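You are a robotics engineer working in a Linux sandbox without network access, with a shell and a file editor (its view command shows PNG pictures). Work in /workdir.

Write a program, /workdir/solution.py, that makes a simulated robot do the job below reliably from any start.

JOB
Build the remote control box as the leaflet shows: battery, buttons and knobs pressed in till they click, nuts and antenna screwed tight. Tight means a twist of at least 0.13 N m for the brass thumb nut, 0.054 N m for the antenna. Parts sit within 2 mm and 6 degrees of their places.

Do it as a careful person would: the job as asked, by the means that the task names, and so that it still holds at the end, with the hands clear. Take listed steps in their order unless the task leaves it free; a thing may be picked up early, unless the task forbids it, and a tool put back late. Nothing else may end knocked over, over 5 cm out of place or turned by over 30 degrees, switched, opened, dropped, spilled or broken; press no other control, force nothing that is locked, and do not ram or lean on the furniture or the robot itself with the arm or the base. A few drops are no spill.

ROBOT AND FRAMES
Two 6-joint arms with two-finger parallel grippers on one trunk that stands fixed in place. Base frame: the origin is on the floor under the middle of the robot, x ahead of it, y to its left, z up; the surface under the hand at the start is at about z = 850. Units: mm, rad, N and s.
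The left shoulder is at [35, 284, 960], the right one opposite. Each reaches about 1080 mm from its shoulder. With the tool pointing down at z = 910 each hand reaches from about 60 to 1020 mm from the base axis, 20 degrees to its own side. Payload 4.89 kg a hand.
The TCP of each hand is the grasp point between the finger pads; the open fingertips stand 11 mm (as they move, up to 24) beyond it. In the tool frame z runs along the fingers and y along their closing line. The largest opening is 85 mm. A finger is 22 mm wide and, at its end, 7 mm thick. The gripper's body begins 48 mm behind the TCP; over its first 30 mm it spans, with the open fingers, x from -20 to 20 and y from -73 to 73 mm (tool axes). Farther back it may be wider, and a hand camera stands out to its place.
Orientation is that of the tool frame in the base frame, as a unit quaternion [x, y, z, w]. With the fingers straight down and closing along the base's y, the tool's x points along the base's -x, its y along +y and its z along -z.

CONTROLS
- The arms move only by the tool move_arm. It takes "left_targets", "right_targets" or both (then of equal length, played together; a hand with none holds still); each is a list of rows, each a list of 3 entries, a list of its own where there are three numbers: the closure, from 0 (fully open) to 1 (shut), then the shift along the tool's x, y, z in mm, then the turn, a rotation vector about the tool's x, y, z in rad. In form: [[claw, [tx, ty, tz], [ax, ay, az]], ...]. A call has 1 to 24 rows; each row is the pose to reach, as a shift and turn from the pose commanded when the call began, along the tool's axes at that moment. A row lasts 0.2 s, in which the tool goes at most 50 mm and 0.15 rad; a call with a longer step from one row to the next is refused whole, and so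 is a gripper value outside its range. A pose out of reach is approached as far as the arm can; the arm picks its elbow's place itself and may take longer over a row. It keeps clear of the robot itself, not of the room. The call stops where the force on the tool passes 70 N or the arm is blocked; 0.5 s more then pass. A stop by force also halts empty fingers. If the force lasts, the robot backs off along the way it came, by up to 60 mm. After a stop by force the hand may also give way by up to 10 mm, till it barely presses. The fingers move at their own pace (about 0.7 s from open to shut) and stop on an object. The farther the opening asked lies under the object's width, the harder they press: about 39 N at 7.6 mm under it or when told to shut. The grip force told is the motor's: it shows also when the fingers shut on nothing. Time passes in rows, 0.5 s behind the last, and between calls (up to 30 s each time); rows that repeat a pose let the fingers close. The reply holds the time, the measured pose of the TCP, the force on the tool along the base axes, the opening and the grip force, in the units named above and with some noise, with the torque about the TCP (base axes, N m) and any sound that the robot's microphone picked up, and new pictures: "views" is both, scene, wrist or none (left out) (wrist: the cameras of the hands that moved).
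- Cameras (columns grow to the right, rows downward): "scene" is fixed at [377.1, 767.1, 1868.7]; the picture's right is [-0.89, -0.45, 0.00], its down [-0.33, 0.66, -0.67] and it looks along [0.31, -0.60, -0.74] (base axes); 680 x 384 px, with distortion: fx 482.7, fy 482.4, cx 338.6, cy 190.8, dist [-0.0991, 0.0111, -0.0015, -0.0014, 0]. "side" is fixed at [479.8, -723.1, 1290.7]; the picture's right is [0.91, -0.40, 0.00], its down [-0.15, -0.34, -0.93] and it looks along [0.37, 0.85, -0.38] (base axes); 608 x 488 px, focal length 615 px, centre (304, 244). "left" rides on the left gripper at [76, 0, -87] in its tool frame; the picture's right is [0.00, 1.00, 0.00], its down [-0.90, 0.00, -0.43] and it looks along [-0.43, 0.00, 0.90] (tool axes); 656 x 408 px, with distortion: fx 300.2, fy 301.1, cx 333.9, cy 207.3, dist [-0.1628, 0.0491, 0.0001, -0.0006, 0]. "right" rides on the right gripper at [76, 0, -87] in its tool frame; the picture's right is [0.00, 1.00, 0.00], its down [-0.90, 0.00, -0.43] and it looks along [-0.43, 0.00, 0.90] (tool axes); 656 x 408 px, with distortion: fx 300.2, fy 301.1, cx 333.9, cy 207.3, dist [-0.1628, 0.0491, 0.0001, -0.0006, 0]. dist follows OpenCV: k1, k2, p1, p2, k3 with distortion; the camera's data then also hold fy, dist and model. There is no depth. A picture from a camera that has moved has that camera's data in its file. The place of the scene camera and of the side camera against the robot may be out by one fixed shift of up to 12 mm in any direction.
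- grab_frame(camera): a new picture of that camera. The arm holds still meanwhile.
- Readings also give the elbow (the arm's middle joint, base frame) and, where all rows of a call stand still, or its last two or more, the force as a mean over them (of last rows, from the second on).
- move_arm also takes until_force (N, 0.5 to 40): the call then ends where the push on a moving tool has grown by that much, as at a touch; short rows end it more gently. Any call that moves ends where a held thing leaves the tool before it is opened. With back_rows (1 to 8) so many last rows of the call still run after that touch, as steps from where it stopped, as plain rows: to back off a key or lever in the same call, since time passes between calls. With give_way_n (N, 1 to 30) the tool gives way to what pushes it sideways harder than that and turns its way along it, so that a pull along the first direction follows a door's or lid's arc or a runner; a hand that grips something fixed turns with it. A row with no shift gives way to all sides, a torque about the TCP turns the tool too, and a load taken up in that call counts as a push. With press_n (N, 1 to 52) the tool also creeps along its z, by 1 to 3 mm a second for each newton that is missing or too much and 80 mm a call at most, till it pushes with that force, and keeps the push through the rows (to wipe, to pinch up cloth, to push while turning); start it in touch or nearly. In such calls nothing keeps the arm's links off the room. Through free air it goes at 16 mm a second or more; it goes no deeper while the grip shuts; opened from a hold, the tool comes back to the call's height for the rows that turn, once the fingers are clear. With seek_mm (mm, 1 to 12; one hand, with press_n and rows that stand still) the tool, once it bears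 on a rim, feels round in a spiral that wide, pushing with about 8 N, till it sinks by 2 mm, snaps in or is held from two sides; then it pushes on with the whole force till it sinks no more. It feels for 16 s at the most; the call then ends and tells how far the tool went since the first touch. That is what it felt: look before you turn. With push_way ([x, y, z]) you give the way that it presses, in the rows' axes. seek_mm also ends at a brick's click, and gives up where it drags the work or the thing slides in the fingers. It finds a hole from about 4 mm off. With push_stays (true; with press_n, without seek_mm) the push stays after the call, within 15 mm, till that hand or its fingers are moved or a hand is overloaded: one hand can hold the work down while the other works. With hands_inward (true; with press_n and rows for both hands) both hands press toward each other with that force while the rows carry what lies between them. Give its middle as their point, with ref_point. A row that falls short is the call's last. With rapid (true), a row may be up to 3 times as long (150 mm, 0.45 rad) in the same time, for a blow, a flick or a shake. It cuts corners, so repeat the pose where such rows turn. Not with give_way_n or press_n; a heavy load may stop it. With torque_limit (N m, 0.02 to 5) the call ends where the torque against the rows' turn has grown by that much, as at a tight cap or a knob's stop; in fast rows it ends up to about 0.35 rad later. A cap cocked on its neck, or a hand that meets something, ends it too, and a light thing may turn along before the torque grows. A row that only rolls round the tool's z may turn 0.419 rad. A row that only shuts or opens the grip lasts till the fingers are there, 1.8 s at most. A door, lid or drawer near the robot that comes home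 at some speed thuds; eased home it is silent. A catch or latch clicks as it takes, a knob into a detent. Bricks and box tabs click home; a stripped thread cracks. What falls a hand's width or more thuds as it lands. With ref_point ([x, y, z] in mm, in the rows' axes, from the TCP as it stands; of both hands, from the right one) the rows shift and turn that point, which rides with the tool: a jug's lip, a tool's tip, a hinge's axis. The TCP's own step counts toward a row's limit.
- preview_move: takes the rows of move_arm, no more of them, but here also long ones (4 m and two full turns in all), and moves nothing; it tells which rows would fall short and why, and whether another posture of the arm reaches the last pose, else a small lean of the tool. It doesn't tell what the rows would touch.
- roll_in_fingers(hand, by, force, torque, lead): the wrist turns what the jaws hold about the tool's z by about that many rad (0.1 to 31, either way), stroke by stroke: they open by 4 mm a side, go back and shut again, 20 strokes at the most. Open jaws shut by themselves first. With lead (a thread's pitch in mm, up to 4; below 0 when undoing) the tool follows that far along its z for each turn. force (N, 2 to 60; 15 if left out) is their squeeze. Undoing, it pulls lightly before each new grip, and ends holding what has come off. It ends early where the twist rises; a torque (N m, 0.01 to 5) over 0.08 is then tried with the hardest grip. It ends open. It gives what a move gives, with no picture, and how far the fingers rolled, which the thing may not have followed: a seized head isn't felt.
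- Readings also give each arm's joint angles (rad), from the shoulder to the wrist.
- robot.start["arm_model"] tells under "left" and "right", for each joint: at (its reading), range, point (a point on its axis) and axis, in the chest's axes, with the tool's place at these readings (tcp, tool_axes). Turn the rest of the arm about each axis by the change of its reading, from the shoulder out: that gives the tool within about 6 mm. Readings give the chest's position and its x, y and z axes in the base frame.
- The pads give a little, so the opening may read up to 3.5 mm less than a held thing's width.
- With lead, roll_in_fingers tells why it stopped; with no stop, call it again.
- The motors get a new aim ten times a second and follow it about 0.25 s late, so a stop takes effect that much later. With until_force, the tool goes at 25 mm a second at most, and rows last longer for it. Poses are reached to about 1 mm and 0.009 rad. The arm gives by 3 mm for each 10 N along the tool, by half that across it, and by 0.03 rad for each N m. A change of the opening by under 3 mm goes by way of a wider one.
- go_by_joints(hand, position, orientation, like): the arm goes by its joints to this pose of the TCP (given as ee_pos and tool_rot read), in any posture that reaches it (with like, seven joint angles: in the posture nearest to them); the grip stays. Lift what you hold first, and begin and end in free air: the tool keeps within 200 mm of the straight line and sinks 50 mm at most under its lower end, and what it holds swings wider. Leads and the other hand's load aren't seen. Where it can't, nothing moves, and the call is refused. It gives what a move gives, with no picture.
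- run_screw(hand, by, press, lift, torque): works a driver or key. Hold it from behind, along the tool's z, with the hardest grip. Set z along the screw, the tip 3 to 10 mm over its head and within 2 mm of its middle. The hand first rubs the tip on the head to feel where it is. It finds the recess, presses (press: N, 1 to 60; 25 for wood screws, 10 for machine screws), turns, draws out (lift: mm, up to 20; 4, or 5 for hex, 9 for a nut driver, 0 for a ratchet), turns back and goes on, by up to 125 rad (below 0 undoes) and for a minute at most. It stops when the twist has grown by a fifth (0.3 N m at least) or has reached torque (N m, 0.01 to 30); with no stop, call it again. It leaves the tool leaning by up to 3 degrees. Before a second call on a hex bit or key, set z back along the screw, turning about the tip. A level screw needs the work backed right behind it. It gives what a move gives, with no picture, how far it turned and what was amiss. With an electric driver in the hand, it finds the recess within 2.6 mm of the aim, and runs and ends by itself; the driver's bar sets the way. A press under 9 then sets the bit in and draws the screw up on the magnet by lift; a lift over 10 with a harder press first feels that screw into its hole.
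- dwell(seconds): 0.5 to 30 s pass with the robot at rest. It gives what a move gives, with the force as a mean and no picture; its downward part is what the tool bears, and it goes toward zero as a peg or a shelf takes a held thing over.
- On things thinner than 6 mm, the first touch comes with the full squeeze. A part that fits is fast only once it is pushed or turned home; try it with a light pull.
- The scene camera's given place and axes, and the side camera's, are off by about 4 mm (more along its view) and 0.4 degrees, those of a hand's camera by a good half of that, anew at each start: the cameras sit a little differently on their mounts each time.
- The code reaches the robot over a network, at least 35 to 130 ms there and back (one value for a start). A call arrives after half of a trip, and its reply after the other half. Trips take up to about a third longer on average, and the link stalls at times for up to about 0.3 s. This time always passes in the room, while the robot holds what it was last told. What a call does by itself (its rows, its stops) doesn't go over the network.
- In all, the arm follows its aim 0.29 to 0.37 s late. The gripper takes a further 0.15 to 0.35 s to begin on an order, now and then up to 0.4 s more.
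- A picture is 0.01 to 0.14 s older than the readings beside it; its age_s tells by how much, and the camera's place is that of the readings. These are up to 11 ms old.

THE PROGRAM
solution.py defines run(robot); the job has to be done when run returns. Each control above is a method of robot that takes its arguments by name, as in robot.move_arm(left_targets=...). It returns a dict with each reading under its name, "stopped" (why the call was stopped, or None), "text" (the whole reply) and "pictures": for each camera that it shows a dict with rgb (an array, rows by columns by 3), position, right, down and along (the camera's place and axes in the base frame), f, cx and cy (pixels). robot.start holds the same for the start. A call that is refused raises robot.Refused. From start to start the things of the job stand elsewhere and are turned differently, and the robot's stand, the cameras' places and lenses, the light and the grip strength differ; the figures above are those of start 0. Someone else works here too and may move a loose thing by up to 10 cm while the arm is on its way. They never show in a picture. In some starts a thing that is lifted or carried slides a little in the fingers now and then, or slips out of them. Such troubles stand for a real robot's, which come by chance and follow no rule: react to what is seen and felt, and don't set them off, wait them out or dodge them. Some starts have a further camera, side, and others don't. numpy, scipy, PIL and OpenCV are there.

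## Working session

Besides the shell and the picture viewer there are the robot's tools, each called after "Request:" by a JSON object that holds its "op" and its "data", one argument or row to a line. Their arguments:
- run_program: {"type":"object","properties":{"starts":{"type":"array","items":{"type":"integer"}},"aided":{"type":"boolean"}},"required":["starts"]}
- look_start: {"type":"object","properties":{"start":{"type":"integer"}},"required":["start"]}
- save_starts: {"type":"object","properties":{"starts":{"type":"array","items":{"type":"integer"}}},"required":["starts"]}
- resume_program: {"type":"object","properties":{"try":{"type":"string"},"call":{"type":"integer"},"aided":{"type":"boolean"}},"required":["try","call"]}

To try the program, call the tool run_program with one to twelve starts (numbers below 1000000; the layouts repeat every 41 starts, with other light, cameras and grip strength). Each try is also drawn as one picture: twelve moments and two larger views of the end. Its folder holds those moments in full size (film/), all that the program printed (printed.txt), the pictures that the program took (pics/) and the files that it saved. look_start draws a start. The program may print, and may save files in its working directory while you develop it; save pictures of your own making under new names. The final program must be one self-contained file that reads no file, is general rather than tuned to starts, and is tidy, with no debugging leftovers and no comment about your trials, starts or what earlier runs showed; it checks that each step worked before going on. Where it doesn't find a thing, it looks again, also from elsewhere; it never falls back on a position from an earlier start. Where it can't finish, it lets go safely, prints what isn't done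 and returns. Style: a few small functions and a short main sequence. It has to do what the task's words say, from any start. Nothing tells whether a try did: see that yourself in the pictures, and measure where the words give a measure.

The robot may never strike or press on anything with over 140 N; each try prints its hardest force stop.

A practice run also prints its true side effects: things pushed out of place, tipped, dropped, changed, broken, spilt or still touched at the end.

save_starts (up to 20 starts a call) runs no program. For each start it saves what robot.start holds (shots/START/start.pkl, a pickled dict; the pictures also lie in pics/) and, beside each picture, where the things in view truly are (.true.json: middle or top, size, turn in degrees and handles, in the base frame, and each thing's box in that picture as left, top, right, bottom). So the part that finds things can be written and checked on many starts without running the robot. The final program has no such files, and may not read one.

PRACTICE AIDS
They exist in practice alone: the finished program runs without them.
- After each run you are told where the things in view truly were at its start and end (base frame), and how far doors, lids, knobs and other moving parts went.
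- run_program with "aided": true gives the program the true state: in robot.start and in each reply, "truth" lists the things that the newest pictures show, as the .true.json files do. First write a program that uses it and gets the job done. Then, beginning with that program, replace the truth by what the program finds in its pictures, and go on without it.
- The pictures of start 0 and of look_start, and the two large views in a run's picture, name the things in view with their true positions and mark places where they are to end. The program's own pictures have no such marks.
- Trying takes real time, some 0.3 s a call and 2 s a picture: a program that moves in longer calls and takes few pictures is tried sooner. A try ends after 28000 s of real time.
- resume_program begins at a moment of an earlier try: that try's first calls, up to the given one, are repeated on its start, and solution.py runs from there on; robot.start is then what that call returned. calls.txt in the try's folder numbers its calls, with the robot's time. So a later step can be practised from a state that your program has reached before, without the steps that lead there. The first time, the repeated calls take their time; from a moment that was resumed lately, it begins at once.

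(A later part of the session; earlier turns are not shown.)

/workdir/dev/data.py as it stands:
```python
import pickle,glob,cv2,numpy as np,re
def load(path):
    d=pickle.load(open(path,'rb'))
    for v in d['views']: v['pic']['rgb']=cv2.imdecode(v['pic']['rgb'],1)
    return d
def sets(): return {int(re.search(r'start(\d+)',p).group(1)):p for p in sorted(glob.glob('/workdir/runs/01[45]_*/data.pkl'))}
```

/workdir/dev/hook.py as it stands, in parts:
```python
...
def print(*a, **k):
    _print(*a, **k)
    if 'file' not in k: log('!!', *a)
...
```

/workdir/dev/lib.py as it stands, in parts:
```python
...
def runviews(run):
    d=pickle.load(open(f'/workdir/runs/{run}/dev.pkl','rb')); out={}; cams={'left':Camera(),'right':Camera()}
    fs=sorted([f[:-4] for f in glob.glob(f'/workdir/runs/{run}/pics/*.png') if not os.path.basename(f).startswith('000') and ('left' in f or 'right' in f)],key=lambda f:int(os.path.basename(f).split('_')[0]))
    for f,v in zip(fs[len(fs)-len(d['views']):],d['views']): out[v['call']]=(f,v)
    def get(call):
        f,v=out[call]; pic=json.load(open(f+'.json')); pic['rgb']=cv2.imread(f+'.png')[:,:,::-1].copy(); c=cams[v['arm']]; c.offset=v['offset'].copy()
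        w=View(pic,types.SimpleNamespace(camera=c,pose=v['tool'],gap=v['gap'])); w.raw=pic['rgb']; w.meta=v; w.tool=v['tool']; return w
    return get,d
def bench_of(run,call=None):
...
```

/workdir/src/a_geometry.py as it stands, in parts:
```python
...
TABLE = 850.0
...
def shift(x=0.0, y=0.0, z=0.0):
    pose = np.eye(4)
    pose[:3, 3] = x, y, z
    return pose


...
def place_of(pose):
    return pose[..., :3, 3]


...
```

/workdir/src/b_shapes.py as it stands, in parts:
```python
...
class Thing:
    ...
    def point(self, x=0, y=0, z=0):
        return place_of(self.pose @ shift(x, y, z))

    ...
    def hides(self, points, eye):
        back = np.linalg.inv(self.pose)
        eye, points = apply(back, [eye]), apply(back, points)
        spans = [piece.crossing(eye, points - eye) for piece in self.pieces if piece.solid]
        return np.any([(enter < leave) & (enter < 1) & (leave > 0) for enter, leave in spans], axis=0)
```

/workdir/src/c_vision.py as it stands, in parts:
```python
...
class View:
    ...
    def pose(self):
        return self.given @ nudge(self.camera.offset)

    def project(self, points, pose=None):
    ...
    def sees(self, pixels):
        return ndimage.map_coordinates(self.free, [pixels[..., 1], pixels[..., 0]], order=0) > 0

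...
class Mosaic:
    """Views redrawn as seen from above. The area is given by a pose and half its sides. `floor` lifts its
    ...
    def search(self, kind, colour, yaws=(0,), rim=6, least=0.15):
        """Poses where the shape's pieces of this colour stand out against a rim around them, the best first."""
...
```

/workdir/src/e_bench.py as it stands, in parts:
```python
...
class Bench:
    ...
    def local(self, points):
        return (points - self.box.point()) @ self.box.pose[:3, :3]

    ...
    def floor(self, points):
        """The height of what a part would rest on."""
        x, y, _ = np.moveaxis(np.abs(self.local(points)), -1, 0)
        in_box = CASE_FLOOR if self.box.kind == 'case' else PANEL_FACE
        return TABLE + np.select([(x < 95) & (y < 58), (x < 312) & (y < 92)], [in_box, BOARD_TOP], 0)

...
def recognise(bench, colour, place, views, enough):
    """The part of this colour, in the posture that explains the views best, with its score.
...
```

View /workdir/v/a.png

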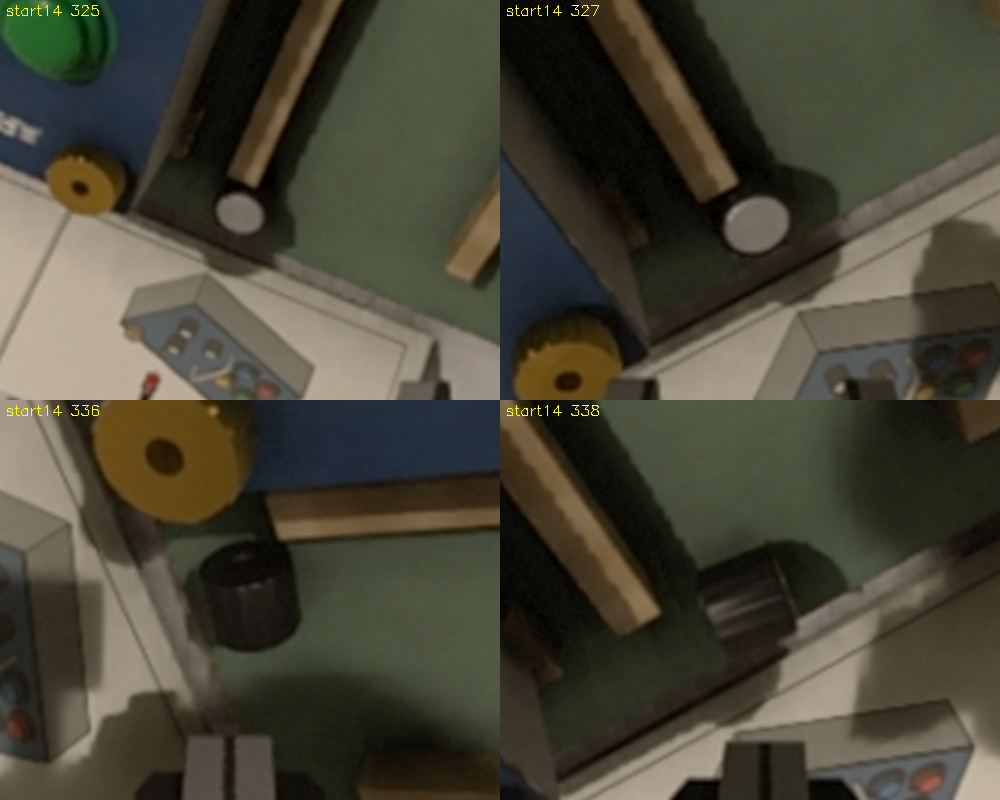

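```bash
cd /workdir/dev && cat lib.py | head -60; cat > t14.py <<'E'
from lib import *
get,d=runviews('021_start14'); V=d['views']
b=bench_of(d,336) if 'bench_of' in globals() else None
print([ (v['call'],v['arm'][0]) for v in V if 330<v['call']<420])
E
python3 t14.py
```

```text
import sys,glob,types,time; sys.path[:0]=['/workdir/dev','/workdir']
from data import *; from vw import sheet
for f in sorted(glob.glob('/workdir/src/*.py')): exec(compile(open(f).read(),f,'exec'))
np.set_printoptions(precision=2,suppress=True,linewidth=200)
def mkviews(d,cams=None):
    cams=cams or {'left':Camera(),'right':Camera()}; out=[]
    for v in d['views']:
        w=View(v['pic'],types.SimpleNamespace(camera=cams[v['arm']],pose=v['tool'],gap=v['opening'],held=v.get('held'))); w.tag=v['tag']; w.raw=v['pic']['rgb']; w.truth=v.get('truth') or []; w.arm=v['arm']; w.tool=v['tool']; out.append(w)
    return out,cams
def dataset(s):
    d=load(sets()[s]); V,c=mkviews(d); PP=pickle.load(open('/workdir/dev/poses.pkl','rb'))[s]
    for n in c: c[n].offset,c[n].information=PP['cams'][n]
    return V,PP['C'],PP['P']
def draw(view,things,k=2,box=None,g=0.7,found=False):
    im=(255*(view.raw/255.)**g).astype(np.uint8); im=cv2.resize(im,None,fx=k,fy=k,interpolation=cv2.INTER_CUBIC)
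    e=cv2.Canny(cv2.resize(view.free*255,None,fx=k,fy=k),50,100)>0; im[e]=(0,255,255)
    for t in things:
        P,N,X,W,M=find_edges(t,view,3)
        U=view.project(apply(t.pose,P))
        for u,x,w,m in zip(U,X,W,M):
            q=w*np.exp(-(m/1.3)**2)
            cv2.circle(im,tuple((((x if found else u)+.5)*k*16-8).astype(int)),14,(255,int(255*q),0) if q<0.6 else (0,255,0),-1,cv2.LINE_AA,4)
    if box:
        c=view.project(things[0].middle[None])[0]
        im=cv2.getRectSubPix(im,(int(box[0]*k),int(box[1]*k)),tuple(map(float,c*k)))
    return im
def kind_of(name):
    return {'brass thumb nut':'nut','encoder knob':'knob','nine-volt battery':'battery','front panel':'panel','antenna':'antenna','control case':'case'}.get(name, name.replace(' push','') if 'push button' in name else None)
def shape_fit(obs,prior=0.3,round_=False,fix=()):
    """obs: list of (thing, view): bounding-box corrections per piece"""
    pcs=obs[0][0].pieces; col=[i for i,p in enumerate(pcs) if p.colour]; A={i:[] for i in col}
    for t,view in obs:
        P,N,X,W,M=find_edges(t,view,2.5); pose=t.pose
        eye=place_of(np.linalg.inv(pose)@view.pose)
        idx=[i for i in col if pcs[i].solid or unit(eye-pcs[i].corners[0])[2]>0.2]
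        ids=np.concatenate([np.full(len(p),i)[view.sees(view.project(apply(pose,p)))] for i,(c,p,o) in zip(idx,outline(t,view))])
        U=view.project(apply(pose,P)); J=np.stack([((view.project(apply(pose,P+0.01*e))-U)*N).sum(1)/0.01 for e in np.eye(3)],1)
        for i in col:
            k=ids==i; c=pcs[i].corners; lo,hi=c.min(0),c.max(0); u=np.where(hi>lo,(P[k]-lo)/np.maximum(hi-lo,1e-9),0.5)
            if round_:
                jr=(J[k][:,:2]*unit(P[k][:,:2])).sum(1); A[i].append(np.c_[jr*(1-u[:,2]),jr*u[:,2],J[k][:,2]*(1-u[:,2]),J[k][:,2]*u[:,2],M[k],W[k]**2/(1+M[k]**2)])
            else: A[i].append(np.c_[J[k]*(1-u),J[k]*u,M[k],W[k]**2/(1+M[k]**2)])
    for i in col:
        a=np.vstack(A[i]); J,m,w=a[:,:-2],a[:,-2],a[:,-1]
        x=np.linalg.solve(J.T*w@J+prior*np.eye(J.shape[1]),J.T*w@m); c=pcs[i].corners
        print('  ',i,pcs[i].colour,len(a),('dr_lo dr_hi dz_lo dz_hi',x) if round_ else ('lo',c.min(0)+x[:3],'hi',c.max(0)+x[3:]))
import json,os
def runviews(run):
    d=pickle.load(open(f'/workdir/runs/{run}/dev.pkl','rb')); out={}; cams={'left':Camera(),'right':Camera()}
    fs=sorted([f[:-4] for f in glob.glob(f'/workdir/runs/{run}/pics/*.png') if not os.path.basename(f).startswith('000') and ('left' in f or 'right' in f)],key=lambda f:int(os.path.basename(f).split('_')[0]))
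    for f,v in zip(fs[len(fs)-len(d['views']):],d['views']): out[v['call']]=(f,v)
    def get(call):
        f,v=out[call]; pic=json.load(open(f+'.json')); pic['rgb']=cv2.imread(f+'.png')[:,:,::-1].copy(); c=cams[v['arm']]; c.offset=v['offset'].copy()
        w=View(pic,types.SimpleNamespace(camera=c,pose=v['tool'],gap=v['gap'])); w.raw=pic['rgb']; w.meta=v; w.tool=v['tool']; return w
    return get,d
def bench_of(run,call=None):
    d=pickle.load(open(f'/workdir/runs/{run}/dev.pkl','rb')); s=int(run.split('start')[1])%41
    b=Bench(types.SimpleNamespace(start=pickle.load(open(f'/workdir/shots/{s%40}/start.pkl','rb'))))
    st=d['states'][max(k for k in d['states'] if call is None or k<=call)]
    v=[v for v in d['views'] if call is None or v['call']<=call][-1]Traceback (most recent call last):
  File "/workdir/dev/t14.py", line 3, in <module>
    b=bench_of(d,336) if 'bench_of' in globals() else None
      ~~~~~~~~^^^^^^^
  File "/workdir/dev/lib.py", line 57, in bench_of
    d=pickle.load(open(f'/workdir/runs/{run}/dev.pkl','rb')); s=int(run.split('start')[1])%41
                  ~~~~^^^^^^^^^^^^^^^^^^^^^^^^^^^^^^^^^^^^^
OSError: [Errno 36] File name too long: "/workdir/runs/{'views': [{'call': 3, 'arm': 'left', 'tool': array([[  -0.88,    0.44,    0.15,  823.1 ],\n       [   0.44,    0.9 ,   -0.08,   46.7 ],\n       [  -0.17,   -0.  ,   -0.99, 1076.9 ],\n       [   0.  ,    0.  ,    0.  ,    1.  ]]), 'gap': 85.0, 'offset': array([0., 0., 0., 0., 0., 0.]), 'truth': [{'name': 'front panel', 'centre': [957.0, 236.0, 881.0], 'size': [190.0, 116.0, 39.0], 'yaw': -55.0, 'tilt': 10, 'foot_top_z': [848.0, 913.0]}, {'name': 'nine-volt battery', 'centre': [550.0, -204.0, 859.0], 'size': [48.0, 26.0, 18.0], 'yaw': 86.0, 'tilt': 0, 'foot_top_z': [850.0, 867.0]}, {'name': 'brass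 thumb nut', 'centre': [641.0, -112.0, 865.0], 'size': [20.0, 20.0, 12.0], 'yaw': -86.0, 'tilt': 0, 'foot_top_z': [859.0, 871.0]}, {'name': 'brass thumb nut', 'centre': [690.0, -124.0, 865.0], 'size': [20.0, 20.0, 12.0], 'yaw': 58.0, 'tilt': 0, 'foot_top_z': [859.0, 871.0]}, {'name': 'green push button', 'centre': [789.0, -308.0, 864.0], 'size': [28.0, 28.0, 28.0], 'yaw': 176.0, 'tilt': 0, 'foot_top_z': [850.0, 878.0]}, {'name': 'yellow push button', 'centre': [692.0, -49.0, 873.0], 'size': [28.0, 28.0, 28.0], 'yaw': -147.0, 'tilt': 0, 'foot_top_z': [859.0, 887.0]}, {'name': 'red push button', 'centre': [736.0, -344.0, 864.0], 'size': [28.0, 28.0, 28.0], 'yaw': -26.0, 'tilt': 0, 'foot_top_z': [850.0, 878.0]}, {'name': 'blue push button', 'centre': [721.0, -89.0, 873.0], 'size': [28.0, 28.0, 28.0], 'yaw': 118.0, 'tilt': 0, 'foot_top_z': [859.0, 887.0]}, {'name': 'encoder knob', 'centre': [982.0, 70.0, 867.0], 'size': [20.0, 20.0, 16.0], 'yaw': -70.0, 'tilt': 0, 'foot_top_z': [859.0, 875.0]}, {'name': 'encoder knob', 'centre': [720.0, -162.0, 867.0], 'size': [20.0, 20.0, 16.0], 'yaw': 71.0, 'tilt': 0, 'foot_top_z': [859.0, 875.0]}, {'name': 'encoder knob', 'centre': [630.0, -211.0, 858.0], 'size': [20.0, 20.0, 16.0], 'yaw': 69.0, 'tilt': 0, 'foot_top_z': [850.0, 866.0]}, {'name': 'antenna', 'centre': [647.0, -173.0, 892.0], 'size': [15.0, 15.0, 65.0], 'yaw': -135.0, 'tilt': 0, 'foot_top_z': [859.0, 924.0]}, {'name': 'control case', 'centre': [847.0, 30.0, 886.0], 'size': [190.0, 116.0, 54.0], 'yaw': -135.0, 'tilt': 0, 'foot_top_z': [859.0, 913.0]}, {'name': 'green project board', 'centre': [847.0, 30.0, 861.0], 'size': [624.0, 184.0, 23.0], 'yaw': -135.0, 'tilt': 0, 'foot_top_z': [850.0, 873.0]}, {'name': 'remote control leaflet', 'centre': [988.0, -111.0, 983.0], 'size':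 [420.0, 193.0, 265.0], 'yaw': -135.0, 'tilt': 0, 'foot_top_z': [850.0, 1115.0]}, {'name': 'wide printed plate', 'centre': [1077.0, -242.0, 1000.0], 'size': [88.0, 50.0, 8.0], 'yaw': -135.0, 'tilt': 0, 'foot_top_z': [996.0, 1004.0]}], 'box': array([[ -0.71,   0.71,   0.  , 854.  ],\n       [ -0.71,  -0.71,   0.  ,  32.  ],\n       [  0.  ,   0.  ,   1.  , 850.  ],\n       [  0.  ,   0.  ,   0.  ,   1.  ]]), 'seats': 0, 'held': None, 'loose': []}, {'call': 5, 'arm': 'left', 'tool': array([[  -0.89,    0.44,    0.08,  837.8 ],\n       [   0.44,    0.9 ,   -0.04,   31.9 ],\n       [  -0.09,    0.  ,   -1.  , 1009.2 ],\n       [   0.  ,    0.  ,    0.  ,    1.  ]]), 'gap': 85.0, 'offset': array([0., 0., 0., 0., 0., 0.]), 'truth': [{'name': 'front panel', 'centre': [957.0, 236.0, 881.0], 'size': [190.0, 116.0, 39.0], 'yaw': -55.0, 'tilt': 10, 'foot_top_z': [848.0, 913.0]}, {'name': 'nine-volt battery', 'centre': [550.0, -204.0, 859.0], 'size': [48.0, 26.0, 18.0], 'yaw': 86.0, 'tilt': 0, 'foot_top_z': [850.0, 867.0]}, {'name': 'brass thumb nut', 'centre': [641.0, -112.0, 865.0], 'size': [20.0, 20.0, 12.0], 'yaw': -86.0, 'tilt': 0, 'foot_top_z': [859.0, 871.0]}, {'name': 'brass thumb nut', 'centre': [690.0, -124.0, 865.0], 'size': [20.0, 20.0, 12.0], 'yaw': 58.0, 'tilt': 0, 'foot_top_z': [859.0, 871.0]}, {'name': 'green push button', 'centre': [789.0, -308.0, 864.0], 'size': [28.0, 28.0, 28.0], 'yaw': 176.0, 'tilt': 0, 'foot_top_z': [850.0, 878.0]}, {'name': 'yellow push button', 'centre': [692.0, -49.0, 873.0], 'size': [28.0, 28.0, 28.0], 'yaw': -147.0, 'tilt': 0, 'foot_top_z': [859.0, 887.0]}, {'name': 'red push button', 'centre': [736.0, -344.0, 864.0], 'size': [28.0, 28.0, 28.0], 'yaw': -26.0, 'tilt': 0, 'foot_top_z': [850.0, 878.0]}, {'name': 'blue push button', 'centre':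 [721.0, -89.0, 873.0], 'size': [28.0, 28.0, 28.0], 'yaw': 118.0, 'tilt': 0, 'foot_top_z': [859.0, 887.0]}, {'name': 'encoder knob', 'centre': [982.0, 70.0, 867.0], 'size': [20.0, 20.0, 16.0], 'yaw': -70.0, 'tilt': 0, 'foot_top_z': [859.0, 875.0]}, {'name': 'encoder knob', 'centre': [720.0, -162.0, 867.0], 'size': [20.0, 20.0, 16.0], 'yaw': 71.0, 'tilt': 0, 'foot_top_z': [859.0, 875.0]}, {'name': 'encoder knob', 'centre': [630.0, -211.0, 858.0], 'size': [20.0, 20.0, 16.0], 'yaw': 69.0, 'tilt': 0, 'foot_top_z': [850.0, 866.0]}, {'name': 'antenna', 'centre': [647.0, -173.0, 892.0], 'size': [15.0, 15.0, 65.0], 'yaw': -135.0, 'tilt': 0, 'foot_top_z': [859.0, 924.0]}, {'name': 'control case', 'centre': [847.0, 30.0, 886.0], 'size': [190.0, 116.0, 54.0], 'yaw': -135.0, 'tilt': 0, 'foot_top_z': [859.0, 913.0]}, {'name': 'green project board', 'centre': [847.0, 30.0, 861.0], 'size': [624.0, 184.0, 23.0], 'yaw': -135.0, 'tilt': 0, 'foot_top_z': [850.0, 873.0]}, {'name': 'remote control leaflet', 'centre': [988.0, -111.0, 983.0], 'size': [420.0, 193.0, 265.0], 'yaw': -135.0, 'tilt': 0, 'foot_top_z': [850.0, 1115.0]}, {'name': 'wide printed plate', 'centre': [1077.0, -242.0, 1000.0], 'size': [88.0, 50.0, 8.0], 'yaw': -135.0, 'tilt': 0, 'foot_top_z': [996.0, 1004.0]}], 'box': array([[ -0.71,   0.71,  -0.  , 848.14],\n       [ -0.71,  -0.71,   0.  ,  26.67],\n       [ -0.  ,   0.  ,   1.  , 850.  ],\n       [  0.  ,   0.  ,   0.  ,   1.  ]]), 'seats': 0, 'held': None, 'loose': []}, {'call': 7, 'arm': 'left', 'tool': array([[   0.29,    0.96,    0.08,  838.1 ],\n       [   0.96,   -0.28,   -0.04,   31.8 ],\n       [  -0.02,    0.09,   -1.  , 1009.3 ],\n       [   0.  ,    0.  ,    0.  ,    1.  ]]), 'gap': 85.0, 'offset': array([0., 0., 0., 0., 0., 0.]), 'truth': [{'name': 'front panel',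 'centre': [957.0, 236.0, 881.0], 'size': [190.0, 116.0, 39.0], 'yaw': -55.0, 'tilt': 10, 'foot_top_z': [848.0, 913.0]}, {'name': 'nine-volt battery', 'centre': [550.0, -204.0, 859.0], 'size': [48.0, 26.0, 18.0], 'yaw': 86.0, 'tilt': 0, 'foot_top_z': [850.0, 867.0]}, {'name': 'brass thumb nut', 'centre': [641.0, -112.0, 865.0], 'size': [20.0, 20.0, 12.0], 'yaw': -86.0, 'tilt': 0, 'foot_top_z': [859.0, 871.0]}, {'name': 'brass thumb nut', 'centre': [690.0, -124.0, 865.0], 'size': [20.0, 20.0, 12.0], 'yaw': 58.0, 'tilt': 0, 'foot_top_z': [859.0, 871.0]}, {'name': 'green push button', 'centre': [789.0, -308.0, 864.0], 'size': [28.0, 28.0, 28.0], 'yaw': 176.0, 'tilt': 0, 'foot_top_z': [850.0, 878.0]}, {'name': 'yellow push button', 'centre': [692.0, -49.0, 873.0], 'size': [28.0, 28.0, 28.0], 'yaw': -147.0, 'tilt': 0, 'foot_top_z': [859.0, 887.0]}, {'name': 'red push button', 'centre': [736.0, -344.0, 864.0], 'size': [28.0, 28.0, 28.0], 'yaw': -26.0, 'tilt': 0, 'foot_top_z': [850.0, 878.0]}, {'name': 'blue push button', 'centre': [721.0, -89.0, 873.0], 'size': [28.0, 28.0, 28.0], 'yaw': 118.0, 'tilt': 0, 'foot_top_z': [859.0, 887.0]}, {'name': 'encoder knob', 'centre': [982.0, 70.0, 867.0], 'size': [20.0, 20.0, 16.0], 'yaw': -70.0, 'tilt': 0, 'foot_top_z': [859.0, 875.0]}, {'name': 'encoder knob', 'centre': [720.0, -162.0, 867.0], 'size': [20.0, 20.0, 16.0], 'yaw': 71.0, 'tilt': 0, 'foot_top_z': [859.0, 875.0]}, {'name': 'encoder knob', 'centre': [630.0, -211.0, 858.0], 'size': [20.0, 20.0, 16.0], 'yaw': 69.0, 'tilt': 0, 'foot_top_z': [850.0, 866.0]}, {'name': 'antenna', 'centre': [647.0, -173.0, 892.0], 'size': [15.0, 15.0, 65.0], 'yaw': -135.0, 'tilt': 0, 'foot_top_z': [859.0, 924.0]}, {'name': 'control case', 'centre': [847.0, 30.0, 886.0], 'size': [190.0, 116.0, 54.0], 'yaw':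 -135.0, 'tilt': 0, 'foot_top_z': [859.0, 913.0]}, {'name': 'green project board', 'centre': [847.0, 30.0, 861.0], 'size': [624.0, 184.0, 23.0], 'yaw': -135.0, 'tilt': 0, 'foot_top_z': [850.0, 873.0]}, {'name': 'remote control leaflet', 'centre': [988.0, -111.0, 983.0], 'size': [420.0, 193.0, 265.0], 'yaw': -135.0, 'tilt': 0, 'foot_top_z': [850.0, 1115.0]}, {'name': 'wide printed plate', 'centre': [1077.0, -242.0, 1000.0], 'size': [88.0, 50.0, 8.0], 'yaw': -135.0, 'tilt': 0, 'foot_top_z': [996.0, 1004.0]}], 'box': array([[ -0.71,   0.71,  -0.  , 848.14],\n       [ -0.71,  -0.71,   0.  ,  26.67],\n       [ -0.  ,   0.  ,   1.  , 850.  ],\n       [  0.  ,   0.  ,   0.  ,   1.  ]]), 'seats': 0, 'held': None, 'loose': []}, {'call': 9, 'arm': 'left', 'tool': array([[  -0.59,   -0.8 ,    0.08,  837.9 ],\n       [  -0.81,    0.59,   -0.04,   31.8 ],\n       [  -0.02,   -0.08,   -1.  , 1009.7 ],\n       [   0.  ,    0.  ,    0.  ,    1.  ]]), 'gap': 85.0, 'offset': array([0., 0., 0., 0., 0., 0.]), 'truth': [{'name': 'front panel', 'centre': [957.0, 236.0, 881.0], 'size': [190.0, 116.0, 39.0], 'yaw': -55.0, 'tilt': 10, 'foot_top_z': [848.0, 913.0]}, {'name': 'nine-volt battery', 'centre': [550.0, -204.0, 859.0], 'size': [48.0, 26.0, 18.0], 'yaw': 86.0, 'tilt': 0, 'foot_top_z': [850.0, 867.0]}, {'name': 'brass thumb nut', 'centre': [641.0, -112.0, 865.0], 'size': [20.0, 20.0, 12.0], 'yaw': -86.0, 'tilt': 0, 'foot_top_z': [859.0, 871.0]}, {'name': 'brass thumb nut', 'centre': [690.0, -124.0, 865.0], 'size': [20.0, 20.0, 12.0], 'yaw': 58.0, 'tilt': 0, 'foot_top_z': [859.0, 871.0]}, {'name': 'green push button', 'centre': [789.0, -308.0, 864.0], 'size': [28.0, 28.0, 28.0], 'yaw': 176.0, 'tilt': 0, 'foot_top_z': [850.0, 878.0]}, {'name': 'yellow push button', 'centre': [692.0, -49.0,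 873.0], 'size': [28.0, 28.0, 28.0], 'yaw': -147.0, 'tilt': 0, 'foot_top_z': [859.0, 887.0]}, {'name': 'red push button', 'centre': [736.0, -344.0, 864.0], 'size': [28.0, 28.0, 28.0], 'yaw': -26.0, 'tilt': 0, 'foot_top_z': [850.0, 878.0]}, {'name': 'blue push button', 'centre': [721.0, -89.0, 873.0], 'size': [28.0, 28.0, 28.0], 'yaw': 118.0, 'tilt': 0, 'foot_top_z': [859.0, 887.0]}, {'name': 'encoder knob', 'centre': [982.0, 70.0, 867.0], 'size': [20.0, 20.0, 16.0], 'yaw': -70.0, 'tilt': 0, 'foot_top_z': [859.0, 875.0]}, {'name': 'encoder knob', 'centre': [720.0, -162.0, 867.0], 'size': [20.0, 20.0, 16.0], 'yaw': 71.0, 'tilt': 0, 'foot_top_z': [859.0, 875.0]}, {'name': 'encoder knob', 'centre': [630.0, -211.0, 858.0], 'size': [20.0, 20.0, 16.0], 'yaw': 69.0, 'tilt': 0, 'foot_top_z': [850.0, 866.0]}, {'name': 'antenna', 'centre': [647.0, -173.0, 892.0], 'size': [15.0, 15.0, 65.0], 'yaw': -135.0, 'tilt': 0, 'foot_top_z': [859.0, 924.0]}, {'name': 'control case', 'centre': [847.0, 30.0, 886.0], 'size': [190.0, 116.0, 54.0], 'yaw': -135.0, 'tilt': 0, 'foot_top_z': [859.0, 913.0]}, {'name': 'green project board', 'centre': [847.0, 30.0, 861.0], 'size': [624.0, 184.0, 23.0], 'yaw': -135.0, 'tilt': 0, 'foot_top_z': [850.0, 873.0]}, {'name': 'remote control leaflet', 'centre': [988.0, -111.0, 983.0], 'size': [420.0, 193.0, 265.0], 'yaw': -135.0, 'tilt': 0, 'foot_top_z': [850.0, 1115.0]}, {'name': 'wide printed plate', 'centre': [1077.0, -242.0, 1000.0], 'size': [88.0, 50.0, 8.0], 'yaw': -135.0, 'tilt': 0, 'foot_top_z': [996.0, 1004.0]}], 'box': array([[ -0.71,   0.71,  -0.  , 848.14],\n       [ -0.71,  -0.71,   0.  ,  26.67],\n       [ -0.  ,   0.  ,   1.  , 850.  ],\n       [  0.  ,   0.  ,   0.  ,   1.  ]]), 'seats': 0, 'held': None, 'loose': []}, {'call': 11, 'arm': 'left', 'tool':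 array([[  -0.94,    0.24,    0.25,  933.4 ],\n       [   0.23,    0.97,   -0.06,  202.9 ],\n       [  -0.26,   -0.  ,   -0.97, 1059.1 ],\n       [   0.  ,    0.  ,    0.  ,    1.  ]]), 'gap': 85.0, 'offset': array([ 1.31, -1.1 ,  0.47,  0.21,  0.06,  0.07]), 'truth': [{'name': 'front panel', 'centre': [957.0, 236.0, 881.0], 'size': [190.0, 116.0, 39.0], 'yaw': -55.0, 'tilt': 10, 'foot_top_z': [848.0, 913.0]}, {'name': 'nine-volt battery', 'centre': [550.0, -204.0, 859.0], 'size': [48.0, 26.0, 18.0], 'yaw': 86.0, 'tilt': 0, 'foot_top_z': [850.0, 867.0]}, {'name': 'brass thumb nut', 'centre': [641.0, -112.0, 865.0], 'size': [20.0, 20.0, 12.0], 'yaw': -86.0, 'tilt': 0, 'foot_top_z': [859.0, 871.0]}, {'name': 'brass thumb nut', 'centre': [690.0, -124.0, 865.0], 'size': [20.0, 20.0, 12.0], 'yaw': 58.0, 'tilt': 0, 'foot_top_z': [859.0, 871.0]}, {'name': 'green push button', 'centre': [789.0, -308.0, 864.0], 'size': [28.0, 28.0, 28.0], 'yaw': 176.0, 'tilt': 0, 'foot_top_z': [850.0, 878.0]< truncated 714619 characters >  -0.72,   0.  ,  27.45],\n       [  0.  ,   0.  ,   1.  , 850.  ],\n       [  0.  ,   0.  ,   0.  ,   1.  ]]), 'seats': [(40, -7.8, 12), (0, 0, 58), (82, 44, 58), (-82, 44, 58), (-26, 6, 38), (-26, -32, 38), (-62, 6, 38), (-62, -32, 38), (51, 6, 61)], 'fixtures': [('board', array([[ -0.71,   0.7 ,  -0.  , 846.77],\n       [ -0.7 ,  -0.71,   0.  ,  28.96],\n       [  0.  ,   0.  ,   1.  , 850.  ],\n       [  0.  ,   0.  ,   0.  ,   1.  ]])), ('furniture', array([[ -0.71,   0.7 ,  -0.  , 846.77],\n       [ -0.7 ,  -0.71,   0.  ,  28.96],\n       [  0.  ,   0.  ,   1.  , 850.  ],\n       [  0.  ,   0.  ,   0.  ,   1.  ]])), ('leaflet', array([[ -0.71,   0.37,  -0.6 , 917.87],\n       [ -0.7 ,  -0.38,   0.6 , -41.28],\n       [  0.  ,   0.85,   0.53, 852.37],\n       [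  0.  ,   0.  ,   0.  ,   1.  ]]))], 'loose': [('knob', array([[   0.98,    0.2 ,    0.  ,  629.57],\n       [  -0.2 ,    0.98,   -0.  , -212.88],\n       [  -0.  ,    0.  ,    1.  ,  850.  ],\n       [   0.  ,    0.  ,    0.  ,    1.  ]])), ('antenna', array([[   0.98,    0.21,   -0.  ,  646.21],\n       [  -0.21,    0.98,    0.  , -173.63],\n       [   0.  ,   -0.  ,    1.  ,  859.  ],\n       [   0.  ,    0.  ,    0.  ,    1.  ]]))], 'arms': {'left': {'offset': array([ 1.39, -0.84,  0.44,  0.26,  0.05,  0.08]), 'information': array([[ 1282.41,    65.08,   -39.28,  -186.58,  5028.71,   496.71],\n       [   65.08,  1227.35,   193.02, -5056.46,   215.82,   -18.36],\n       [  -39.28,   193.02,   394.01,  -765.58,  -182.76,   -42.21],\n       [ -186.58, -5056.46,  -765.58, 21175.39,  -586.74,    89.48],\n       [ 5028.71,   215.82,  -182.76,  -586.74, 19976.48,  2072.61],\n       [  496.71,   -18.36,   -42.21,    89.48,  2072.61,   291.01]]), 'aim': array([[  -1.  ,   -0.  ,   -0.  ,  319.71],\n       [  -0.  ,    1.  ,    0.  ,  599.64],\n       [   0.  ,    0.  ,   -1.  , 1119.99],\n       [   0.  ,    0.  ,    0.  ,    1.  ]]), 'opening': 26.0}, 'right': {'offset': array([-1.  ,  2.56,  0.01,  0.16, -0.11,  0.08]), 'information': array([[  698.8 ,   -39.2 ,   -50.36,   194.64,  2860.  ,   372.03],\n       [  -39.2 ,   708.62,    68.99, -2794.42,  -178.48,   -13.54],\n       [  -50.36,    68.99,   164.92,  -244.69,  -222.15,   -39.2 ],\n       [  194.64, -2794.42,  -244.69, 11257.63,   853.38,    63.2 ],\n       [ 2860.  ,  -178.48,  -222.15,   853.38, 11884.69,  1598.53],\n       [  372.03,   -13.54,   -39.2 ,    63.2 ,  1598.53,   266.81]]), 'aim': array([[  0.51,   0.86,  -0.  , 814.19],\n       [  0.86,  -0.51,  -0.  , -12.14],\n       [ -0.  ,  -0.  ,  -1.  , 962.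  ],\n       [  0.  ,   0.  ,   0.  ,   1.  ]]), 'opening': 26.0}}}, 301: {'box': array([[ -0.72,   0.69,  -0.  , 846.8 ],\n       [ -0.69,  -0.72,   0.  ,  27.7 ],\n       [  0.  ,   0.  ,   1.  , 850.  ],\n       [  0.  ,   0.  ,   0.  ,   1.  ]]), 'seats': [(40, -7.8, 12), (0, 0, 58), (82, 44, 58), (-82, 44, 58), (-26, 6, 38), (-26, -32, 38), (-62, 6, 38), (-62, -32, 38), (51, 6, 61), (30, -33, 61)], 'fixtures': [('board', array([[ -0.71,   0.7 ,  -0.  , 846.77],\n       [ -0.7 ,  -0.71,   0.  ,  28.96],\n       [  0.  ,   0.  ,   1.  , 850.  ],\n       [  0.  ,   0.  ,   0.  ,   1.  ]])), ('furniture', array([[ -0.71,   0.7 ,  -0.  , 846.77],\n       [ -0.7 ,  -0.71,   0.  ,  28.96],\n       [  0.  ,   0.  ,   1.  , 850.  ],\n       [  0.  ,   0.  ,   0.  ,   1.  ]])), ('leaflet', array([[ -0.71,   0.37,  -0.6 , 917.87],\n       [ -0.7 ,  -0.38,   0.6 , -41.28],\n       [  0.  ,   0.85,   0.53, 852.37],\n       [  0.  ,   0.  ,   0.  ,   1.  ]]))], 'loose': [('antenna', array([[   1.  ,   -0.03,    0.  ,  646.41],\n       [   0.03,    1.  ,   -0.  , -174.74],\n       [  -0.  ,    0.  ,    1.  ,  859.  ],\n       [   0.  ,    0.  ,    0.  ,    1.  ]]))], 'arms': {'left': {'offset': array([ 1.39, -0.84,  0.44,  0.26,  0.05,  0.08]), 'information': array([[ 1282.41,    65.08,   -39.28,  -186.58,  5028.71,   496.71],\n       [   65.08,  1227.35,   193.02, -5056.46,   215.82,   -18.36],\n       [  -39.28,   193.02,   394.01,  -765.58,  -182.76,   -42.21],\n       [ -186.58, -5056.46,  -765.58, 21175.39,  -586.74,    89.48],\n       [ 5028.71,   215.82,  -182.76,  -586.74, 19976.48,  2072.61],\n       [  496.71,   -18.36,   -42.21,    89.48,  2072.61,   291.01]]), 'aim': array([[  -1.  ,   -0.  ,   -0.  ,  319.71],\n       [  -0.  ,    1.  ,    0.  ,  599.64],\n       [   0.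  ,    0.  ,   -1.  , 1119.99],\n       [   0.  ,    0.  ,    0.  ,    1.  ]]), 'opening': 26.0}, 'right': {'offset': array([-1.  ,  2.56,  0.01,  0.16, -0.11,  0.08]), 'information': array([[  698.8 ,   -39.2 ,   -50.36,   194.64,  2860.  ,   372.03],\n       [  -39.2 ,   708.62,    68.99, -2794.42,  -178.48,   -13.54],\n       [  -50.36,    68.99,   164.92,  -244.69,  -222.15,   -39.2 ],\n       [  194.64, -2794.42,  -244.69, 11257.63,   853.38,    63.2 ],\n       [ 2860.  ,  -178.48,  -222.15,   853.38, 11884.69,  1598.53],\n       [  372.03,   -13.54,   -39.2 ,    63.2 ,  1598.53,   266.81]]), 'aim': array([[ -0.36,  -0.93,  -0.  , 799.68],\n       [ -0.93,   0.36,   0.  ,  24.58],\n       [ -0.  ,   0.  ,  -1.  , 962.34],\n       [  0.  ,   0.  ,   0.  ,   1.  ]]), 'opening': 26.0}}}, 415: {'box': array([[ -0.72,   0.69,  -0.  , 846.8 ],\n       [ -0.69,  -0.72,   0.  ,  27.7 ],\n       [  0.  ,   0.  ,   1.  , 850.  ],\n       [  0.  ,   0.  ,   0.  ,   1.  ]]), 'seats': [(40, -7.8, 12), (0, 0, 58), (82, 44, 58), (-82, 44, 58), (-26, 6, 38), (-26, -32, 38), (-62, 6, 38), (-62, -32, 38), (51, 6, 61), (30, -33, 61)], 'fixtures': [('board', array([[ -0.71,   0.7 ,  -0.  , 846.77],\n       [ -0.7 ,  -0.71,   0.  ,  28.96],\n       [  0.  ,   0.  ,   1.  , 850.  ],\n       [  0.  ,   0.  ,   0.  ,   1.  ]])), ('furniture', array([[ -0.71,   0.7 ,  -0.  , 846.77],\n       [ -0.7 ,  -0.71,   0.  ,  28.96],\n       [  0.  ,   0.  ,   1.  , 850.  ],\n       [  0.  ,   0.  ,   0.  ,   1.  ]])), ('leaflet', array([[ -0.71,   0.37,  -0.6 , 917.87],\n       [ -0.7 ,  -0.38,   0.6 , -41.28],\n       [  0.  ,   0.85,   0.53, 852.37],\n       [  0.  ,   0.  ,   0.  ,   1.  ]]))], 'loose': [('antenna', array([[   1.  ,   -0.03,    0.  ,  646.41],\n       [   0.03,    1.  ,   -0.  ,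 -174.74],\n       [  -0.  ,    0.  ,    1.  ,  859.  ],\n       [   0.  ,    0.  ,    0.  ,    1.  ]]))], 'arms': {'left': {'offset': array([ 1.39, -0.84,  0.44,  0.26,  0.05,  0.08]), 'information': array([[ 1282.41,    65.08,   -39.28,  -186.58,  5028.71,   496.71],\n       [   65.08,  1227.35,   193.02, -5056.46,   215.82,   -18.36],\n       [  -39.28,   193.02,   394.01,  -765.58,  -182.76,   -42.21],\n       [ -186.58, -5056.46,  -765.58, 21175.39,  -586.74,    89.48],\n       [ 5028.71,   215.82,  -182.76,  -586.74, 19976.48,  2072.61],\n       [  496.71,   -18.36,   -42.21,    89.48,  2072.61,   291.01]]), 'aim': array([[  -0.01,   -0.99,    0.16,  908.97],\n       [  -1.  ,    0.  ,   -0.06,   99.92],\n       [   0.06,   -0.16,   -0.98, 1002.47],\n       [   0.  ,    0.  ,    0.  ,    1.  ]]), 'opening': 6.3}, 'right': {'offset': array([-1.  ,  2.56,  0.01,  0.16, -0.11,  0.08]), 'information': array([[  698.8 ,   -39.2 ,   -50.36,   194.64,  2860.  ,   372.03],\n       [  -39.2 ,   708.62,    68.99, -2794.42,  -178.48,   -13.54],\n       [  -50.36,    68.99,   164.92,  -244.69,  -222.15,   -39.2 ],\n       [  194.64, -2794.42,  -244.69, 11257.63,   853.38,    63.2 ],\n       [ 2860.  ,  -178.48,  -222.15,   853.38, 11884.69,  1598.53],\n       [  372.03,   -13.54,   -39.2 ,    63.2 ,  1598.53,   266.81]]), 'aim': array([[  -1.  ,    0.  ,    0.  ,  320.12],\n       [   0.  ,    1.  ,    0.  , -600.  ],\n       [   0.  ,    0.  ,   -1.  , 1119.82],\n       [   0.  ,    0.  ,    0.  ,    1.  ]]), 'opening': 26.0}}}, 508: {'box': array([[ -0.72,   0.7 ,  -0.  , 846.57],\n       [ -0.7 ,  -0.72,   0.  ,  27.95],\n       [  0.  ,   0.  ,   1.  , 850.  ],\n       [  0.  ,   0.  ,   0.  ,   1.  ]]), 'seats': [(40, -7.8, 12), (0, 0, 58), (82, 44, 58), (-82, 44, 58), (-26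, 6, 38), (-26, -32, 38), (-62, 6, 38), (-62, -32, 38), (51, 6, 61), (30, -33, 61)], 'fixtures': [('board', array([[ -0.71,   0.7 ,  -0.  , 846.77],\n       [ -0.7 ,  -0.71,   0.  ,  28.96],\n       [  0.  ,   0.  ,   1.  , 850.  ],\n       [  0.  ,   0.  ,   0.  ,   1.  ]])), ('furniture', array([[ -0.71,   0.7 ,  -0.  , 846.77],\n       [ -0.7 ,  -0.71,   0.  ,  28.96],\n       [  0.  ,   0.  ,   1.  , 850.  ],\n       [  0.  ,   0.  ,   0.  ,   1.  ]])), ('leaflet', array([[ -0.71,   0.37,  -0.6 , 917.87],\n       [ -0.7 ,  -0.38,   0.6 , -41.28],\n       [  0.  ,   0.85,   0.53, 852.37],\n       [  0.  ,   0.  ,   0.  ,   1.  ]]))], 'loose': [('antenna', array([[   1.  ,   -0.03,    0.  ,  646.41],\n       [   0.03,    1.  ,   -0.  , -174.74],\n       [  -0.  ,    0.  ,    1.  ,  859.  ],\n       [   0.  ,    0.  ,    0.  ,    1.  ]]))], 'arms': {'left': {'offset': array([ 1.39, -0.84,  0.44,  0.26,  0.05,  0.08]), 'information': array([[ 1282.41,    65.08,   -39.28,  -186.58,  5028.71,   496.71],\n       [   65.08,  1227.35,   193.02, -5056.46,   215.82,   -18.36],\n       [  -39.28,   193.02,   394.01,  -765.58,  -182.76,   -42.21],\n       [ -186.58, -5056.46,  -765.58, 21175.39,  -586.74,    89.48],\n       [ 5028.71,   215.82,  -182.76,  -586.74, 19976.48,  2072.61],\n       [  496.71,   -18.36,   -42.21,    89.48,  2072.61,   291.01]]), 'aim': array([[   0.63,    0.71,    0.32,  949.87],\n       [   0.77,   -0.63,   -0.12,   99.76],\n       [   0.12,    0.32,   -0.94, 1003.32],\n       [   0.  ,    0.  ,    0.  ,    1.  ]]), 'opening': 11.9}, 'right': {'offset': array([-0.67,  2.79, -0.1 ,  0.2 , -0.19,  0.09]), 'information': array([[  931.86,   -16.4 ,   -46.67,   120.77,  3698.86,   441.49],\n       [  -16.4 ,  1140.72,    97.01, -4320.03,   -88.23,     7.18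],\n       [  -46.67,    97.01,   231.34,  -320.74,  -216.29,   -43.62],\n       [  120.77, -4320.03,  -320.74, 16762.78,   565.13,    -8.8 ],\n       [ 3698.86,   -88.23,  -216.29,   565.13, 14995.11,  1900.79],\n       [  441.49,     7.18,   -43.62,    -8.8 ,  1900.79,   319.98]]), 'aim': array([[  -1.  ,    0.  ,    0.  ,  319.87],\n       [   0.  ,    1.  ,    0.  , -599.98],\n       [  -0.  ,    0.  ,   -1.  , 1120.  ],\n       [   0.  ,    0.  ,    0.  ,    1.  ]]), 'opening': 26.0}}}, 590: {'box': array([[ -0.72,   0.7 ,  -0.  , 846.66],\n       [ -0.7 ,  -0.72,   0.  ,  28.01],\n       [  0.  ,   0.  ,   1.  , 850.  ],\n       [  0.  ,   0.  ,   0.  ,   1.  ]]), 'seats': [(40, -7.8, 12), (0, 0, 58), (82, 44, 58), (-82, 44, 58), (-26, 6, 38), (-26, -32, 38), (-62, 6, 38), (-62, -32, 38), (51, 6, 61), (30, -33, 61)], 'fixtures': [('board', array([[ -0.71,   0.7 ,  -0.  , 846.77],\n       [ -0.7 ,  -0.71,   0.  ,  28.96],\n       [  0.  ,   0.  ,   1.  , 850.  ],\n       [  0.  ,   0.  ,   0.  ,   1.  ]])), ('furniture', array([[ -0.71,   0.7 ,  -0.  , 846.77],\n       [ -0.7 ,  -0.71,   0.  ,  28.96],\n       [  0.  ,   0.  ,   1.  , 850.  ],\n       [  0.  ,   0.  ,   0.  ,   1.  ]])), ('leaflet', array([[ -0.71,   0.37,  -0.6 , 917.87],\n       [ -0.7 ,  -0.38,   0.6 , -41.28],\n       [  0.  ,   0.85,   0.53, 852.37],\n       [  0.  ,   0.  ,   0.  ,   1.  ]]))], 'loose': [('antenna', array([[   1.  ,   -0.03,    0.  ,  646.41],\n       [   0.03,    1.  ,   -0.  , -174.74],\n       [  -0.  ,    0.  ,    1.  ,  859.  ],\n       [   0.  ,    0.  ,    0.  ,    1.  ]]))], 'arms': {'left': {'offset': array([ 1.39, -0.84,  0.44,  0.26,  0.05,  0.08]), 'information': array([[ 1282.41,    65.08,   -39.28,  -186.58,  5028.71,   496.71],\n       [   65.08,  1227.35,   193.02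, -5056.46,   215.82,   -18.36],\n       [  -39.28,   193.02,   394.01,  -765.58,  -182.76,   -42.21],\n       [ -186.58, -5056.46,  -765.58, 21175.39,  -586.74,    89.48],\n       [ 5028.71,   215.82,  -182.76,  -586.74, 19976.48,  2072.61],\n       [  496.71,   -18.36,   -42.21,    89.48,  2072.61,   291.01]]), 'aim': array([[  -0.01,   -0.99,    0.16,  898.25],\n       [  -1.  ,   -0.  ,   -0.06,  110.85],\n       [   0.06,   -0.16,   -0.98, 1002.68],\n       [   0.  ,    0.  ,    0.  ,    1.  ]]), 'opening': 17.8}, 'right': {'offset': array([-0.41,  2.84, -0.14,  0.21, -0.24,  0.1 ]), 'information': array([[ 1166.34,     0.31,   -40.62,    73.71,  4546.78,   511.23],\n       [    0.31,  1579.5 ,   123.92, -5869.24,   -21.23,    21.86],\n       [  -40.62,   123.92,   300.84,  -390.55,  -194.67,   -43.87],\n       [   73.71, -5869.24,  -390.55, 22357.43,   382.89,   -56.37],\n       [ 4546.78,   -21.23,  -194.67,   382.89, 18158.67,  2208.5 ],\n       [  511.23,    21.86,   -43.87,   -56.37,  2208.5 ,   375.01]]), 'aim': array([[  -1.  ,   -0.  ,    0.  ,  320.01],\n       [  -0.  ,    1.  ,    0.  , -599.88],\n       [  -0.  ,    0.  ,   -1.  , 1119.87],\n       [   0.  ,    0.  ,    0.  ,    1.  ]]), 'opening': 26.0}}}}}/dev.pkl"
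```

```bash
cd /workdir/dev && cat > t14.py <<'E'
from lib import *
run='021_start14'; get,d=runviews(run)
b=bench_of(run,338); b=b[0] if isinstance(b,tuple) else b
true=np.array([995,80,869.]); print(b.local(true))
groups=[(336,338)]+[tuple(v['call'] for v in d['views'] if a<v['call']<=z) for a,z in ((338,347),(351,358))]
for g in groups+[tuple(v['call'] for v in d['views'] if 358<v['call']<415)]:
    V=[get(c) for c in g]; V=[v for v in V if v.sees(v.project(true[None]))[0] and not b.box.hides(true[None],place_of(v.pose))[0]]
    if not V: continue
    area=shift(*true[:2],TABLE)@shift(*-b.box.point())@b.box.pose
    m=Mosaic(V,area,(90,90),1,lambda p:b.floor(p)+15,[b.box,*b.fixtures])
    print([v.meta['call'] for v in V])
    for least in (0.7,0.5,0.35):
        print('  ',least,[b.local(place_of(p))[:2].round().tolist() for p in m.search('knob','dark',rim=6,least=least)][:8])
    s,p=recognise(b,'dark',true,V,0.55); print('   at truth',round(s,2),b.local(p.middle).round(1),p.pose[2,2].round(2))
E
OMP_NUM_THREADS=1 python3 t14.py 2>&1 | cut -c1-220 | tail -24
```

```text
[-142.93   65.34   19.  ]
[336, 338]
   0.7 [[-107.0, -16.0], [-107.0, 4.0], [-108.0, 35.0]]
   0.5 [[-107.0, -16.0], [-107.0, 4.0], [-108.0, 35.0], [-185.0, 34.0]]
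   0.35 [[-107.0, -16.0], [-107.0, 4.0], [-108.0, 35.0], [-185.0, 34.0], [-99.0, 76.0], [-194.0, 79.0], [-142.0, 70.0], [-214.0, 25.0]]
   at truth 0.56 [-144.    65.2   19. ] 0.06
[341]
   0.7 []
   0.5 [[-142.0, 66.0]]
   0.35 [[-142.0, 66.0]]
   at truth 0.45 [-141.    65.6   19.4] 0.05
[358]
   0.7 [[-133.0, 52.0]]
   0.5 [[-133.0, 52.0], [-183.0, 19.0], [-184.0, 32.0]]
   0.35 [[-133.0, 52.0], [-183.0, 19.0], [-184.0, 32.0]]
   at truth 0.43 [-141.9   63.8   19.4] 0.06
[360, 363, 366, 368, 382, 384, 388, 392, 404, 409, 413]
   0.7 [[-106.0, -16.0], [-107.0, 39.0]]
   0.5 [[-106.0, -16.0], [-107.0, 39.0], [-76.0, 63.0]]
   0.35 [[-106.0, -16.0], [-107.0, 39.0], [-76.0, 63.0], [-147.0, 63.0]]
   at truth 0.58 [-144.    65.7   18. ] 0.04
```

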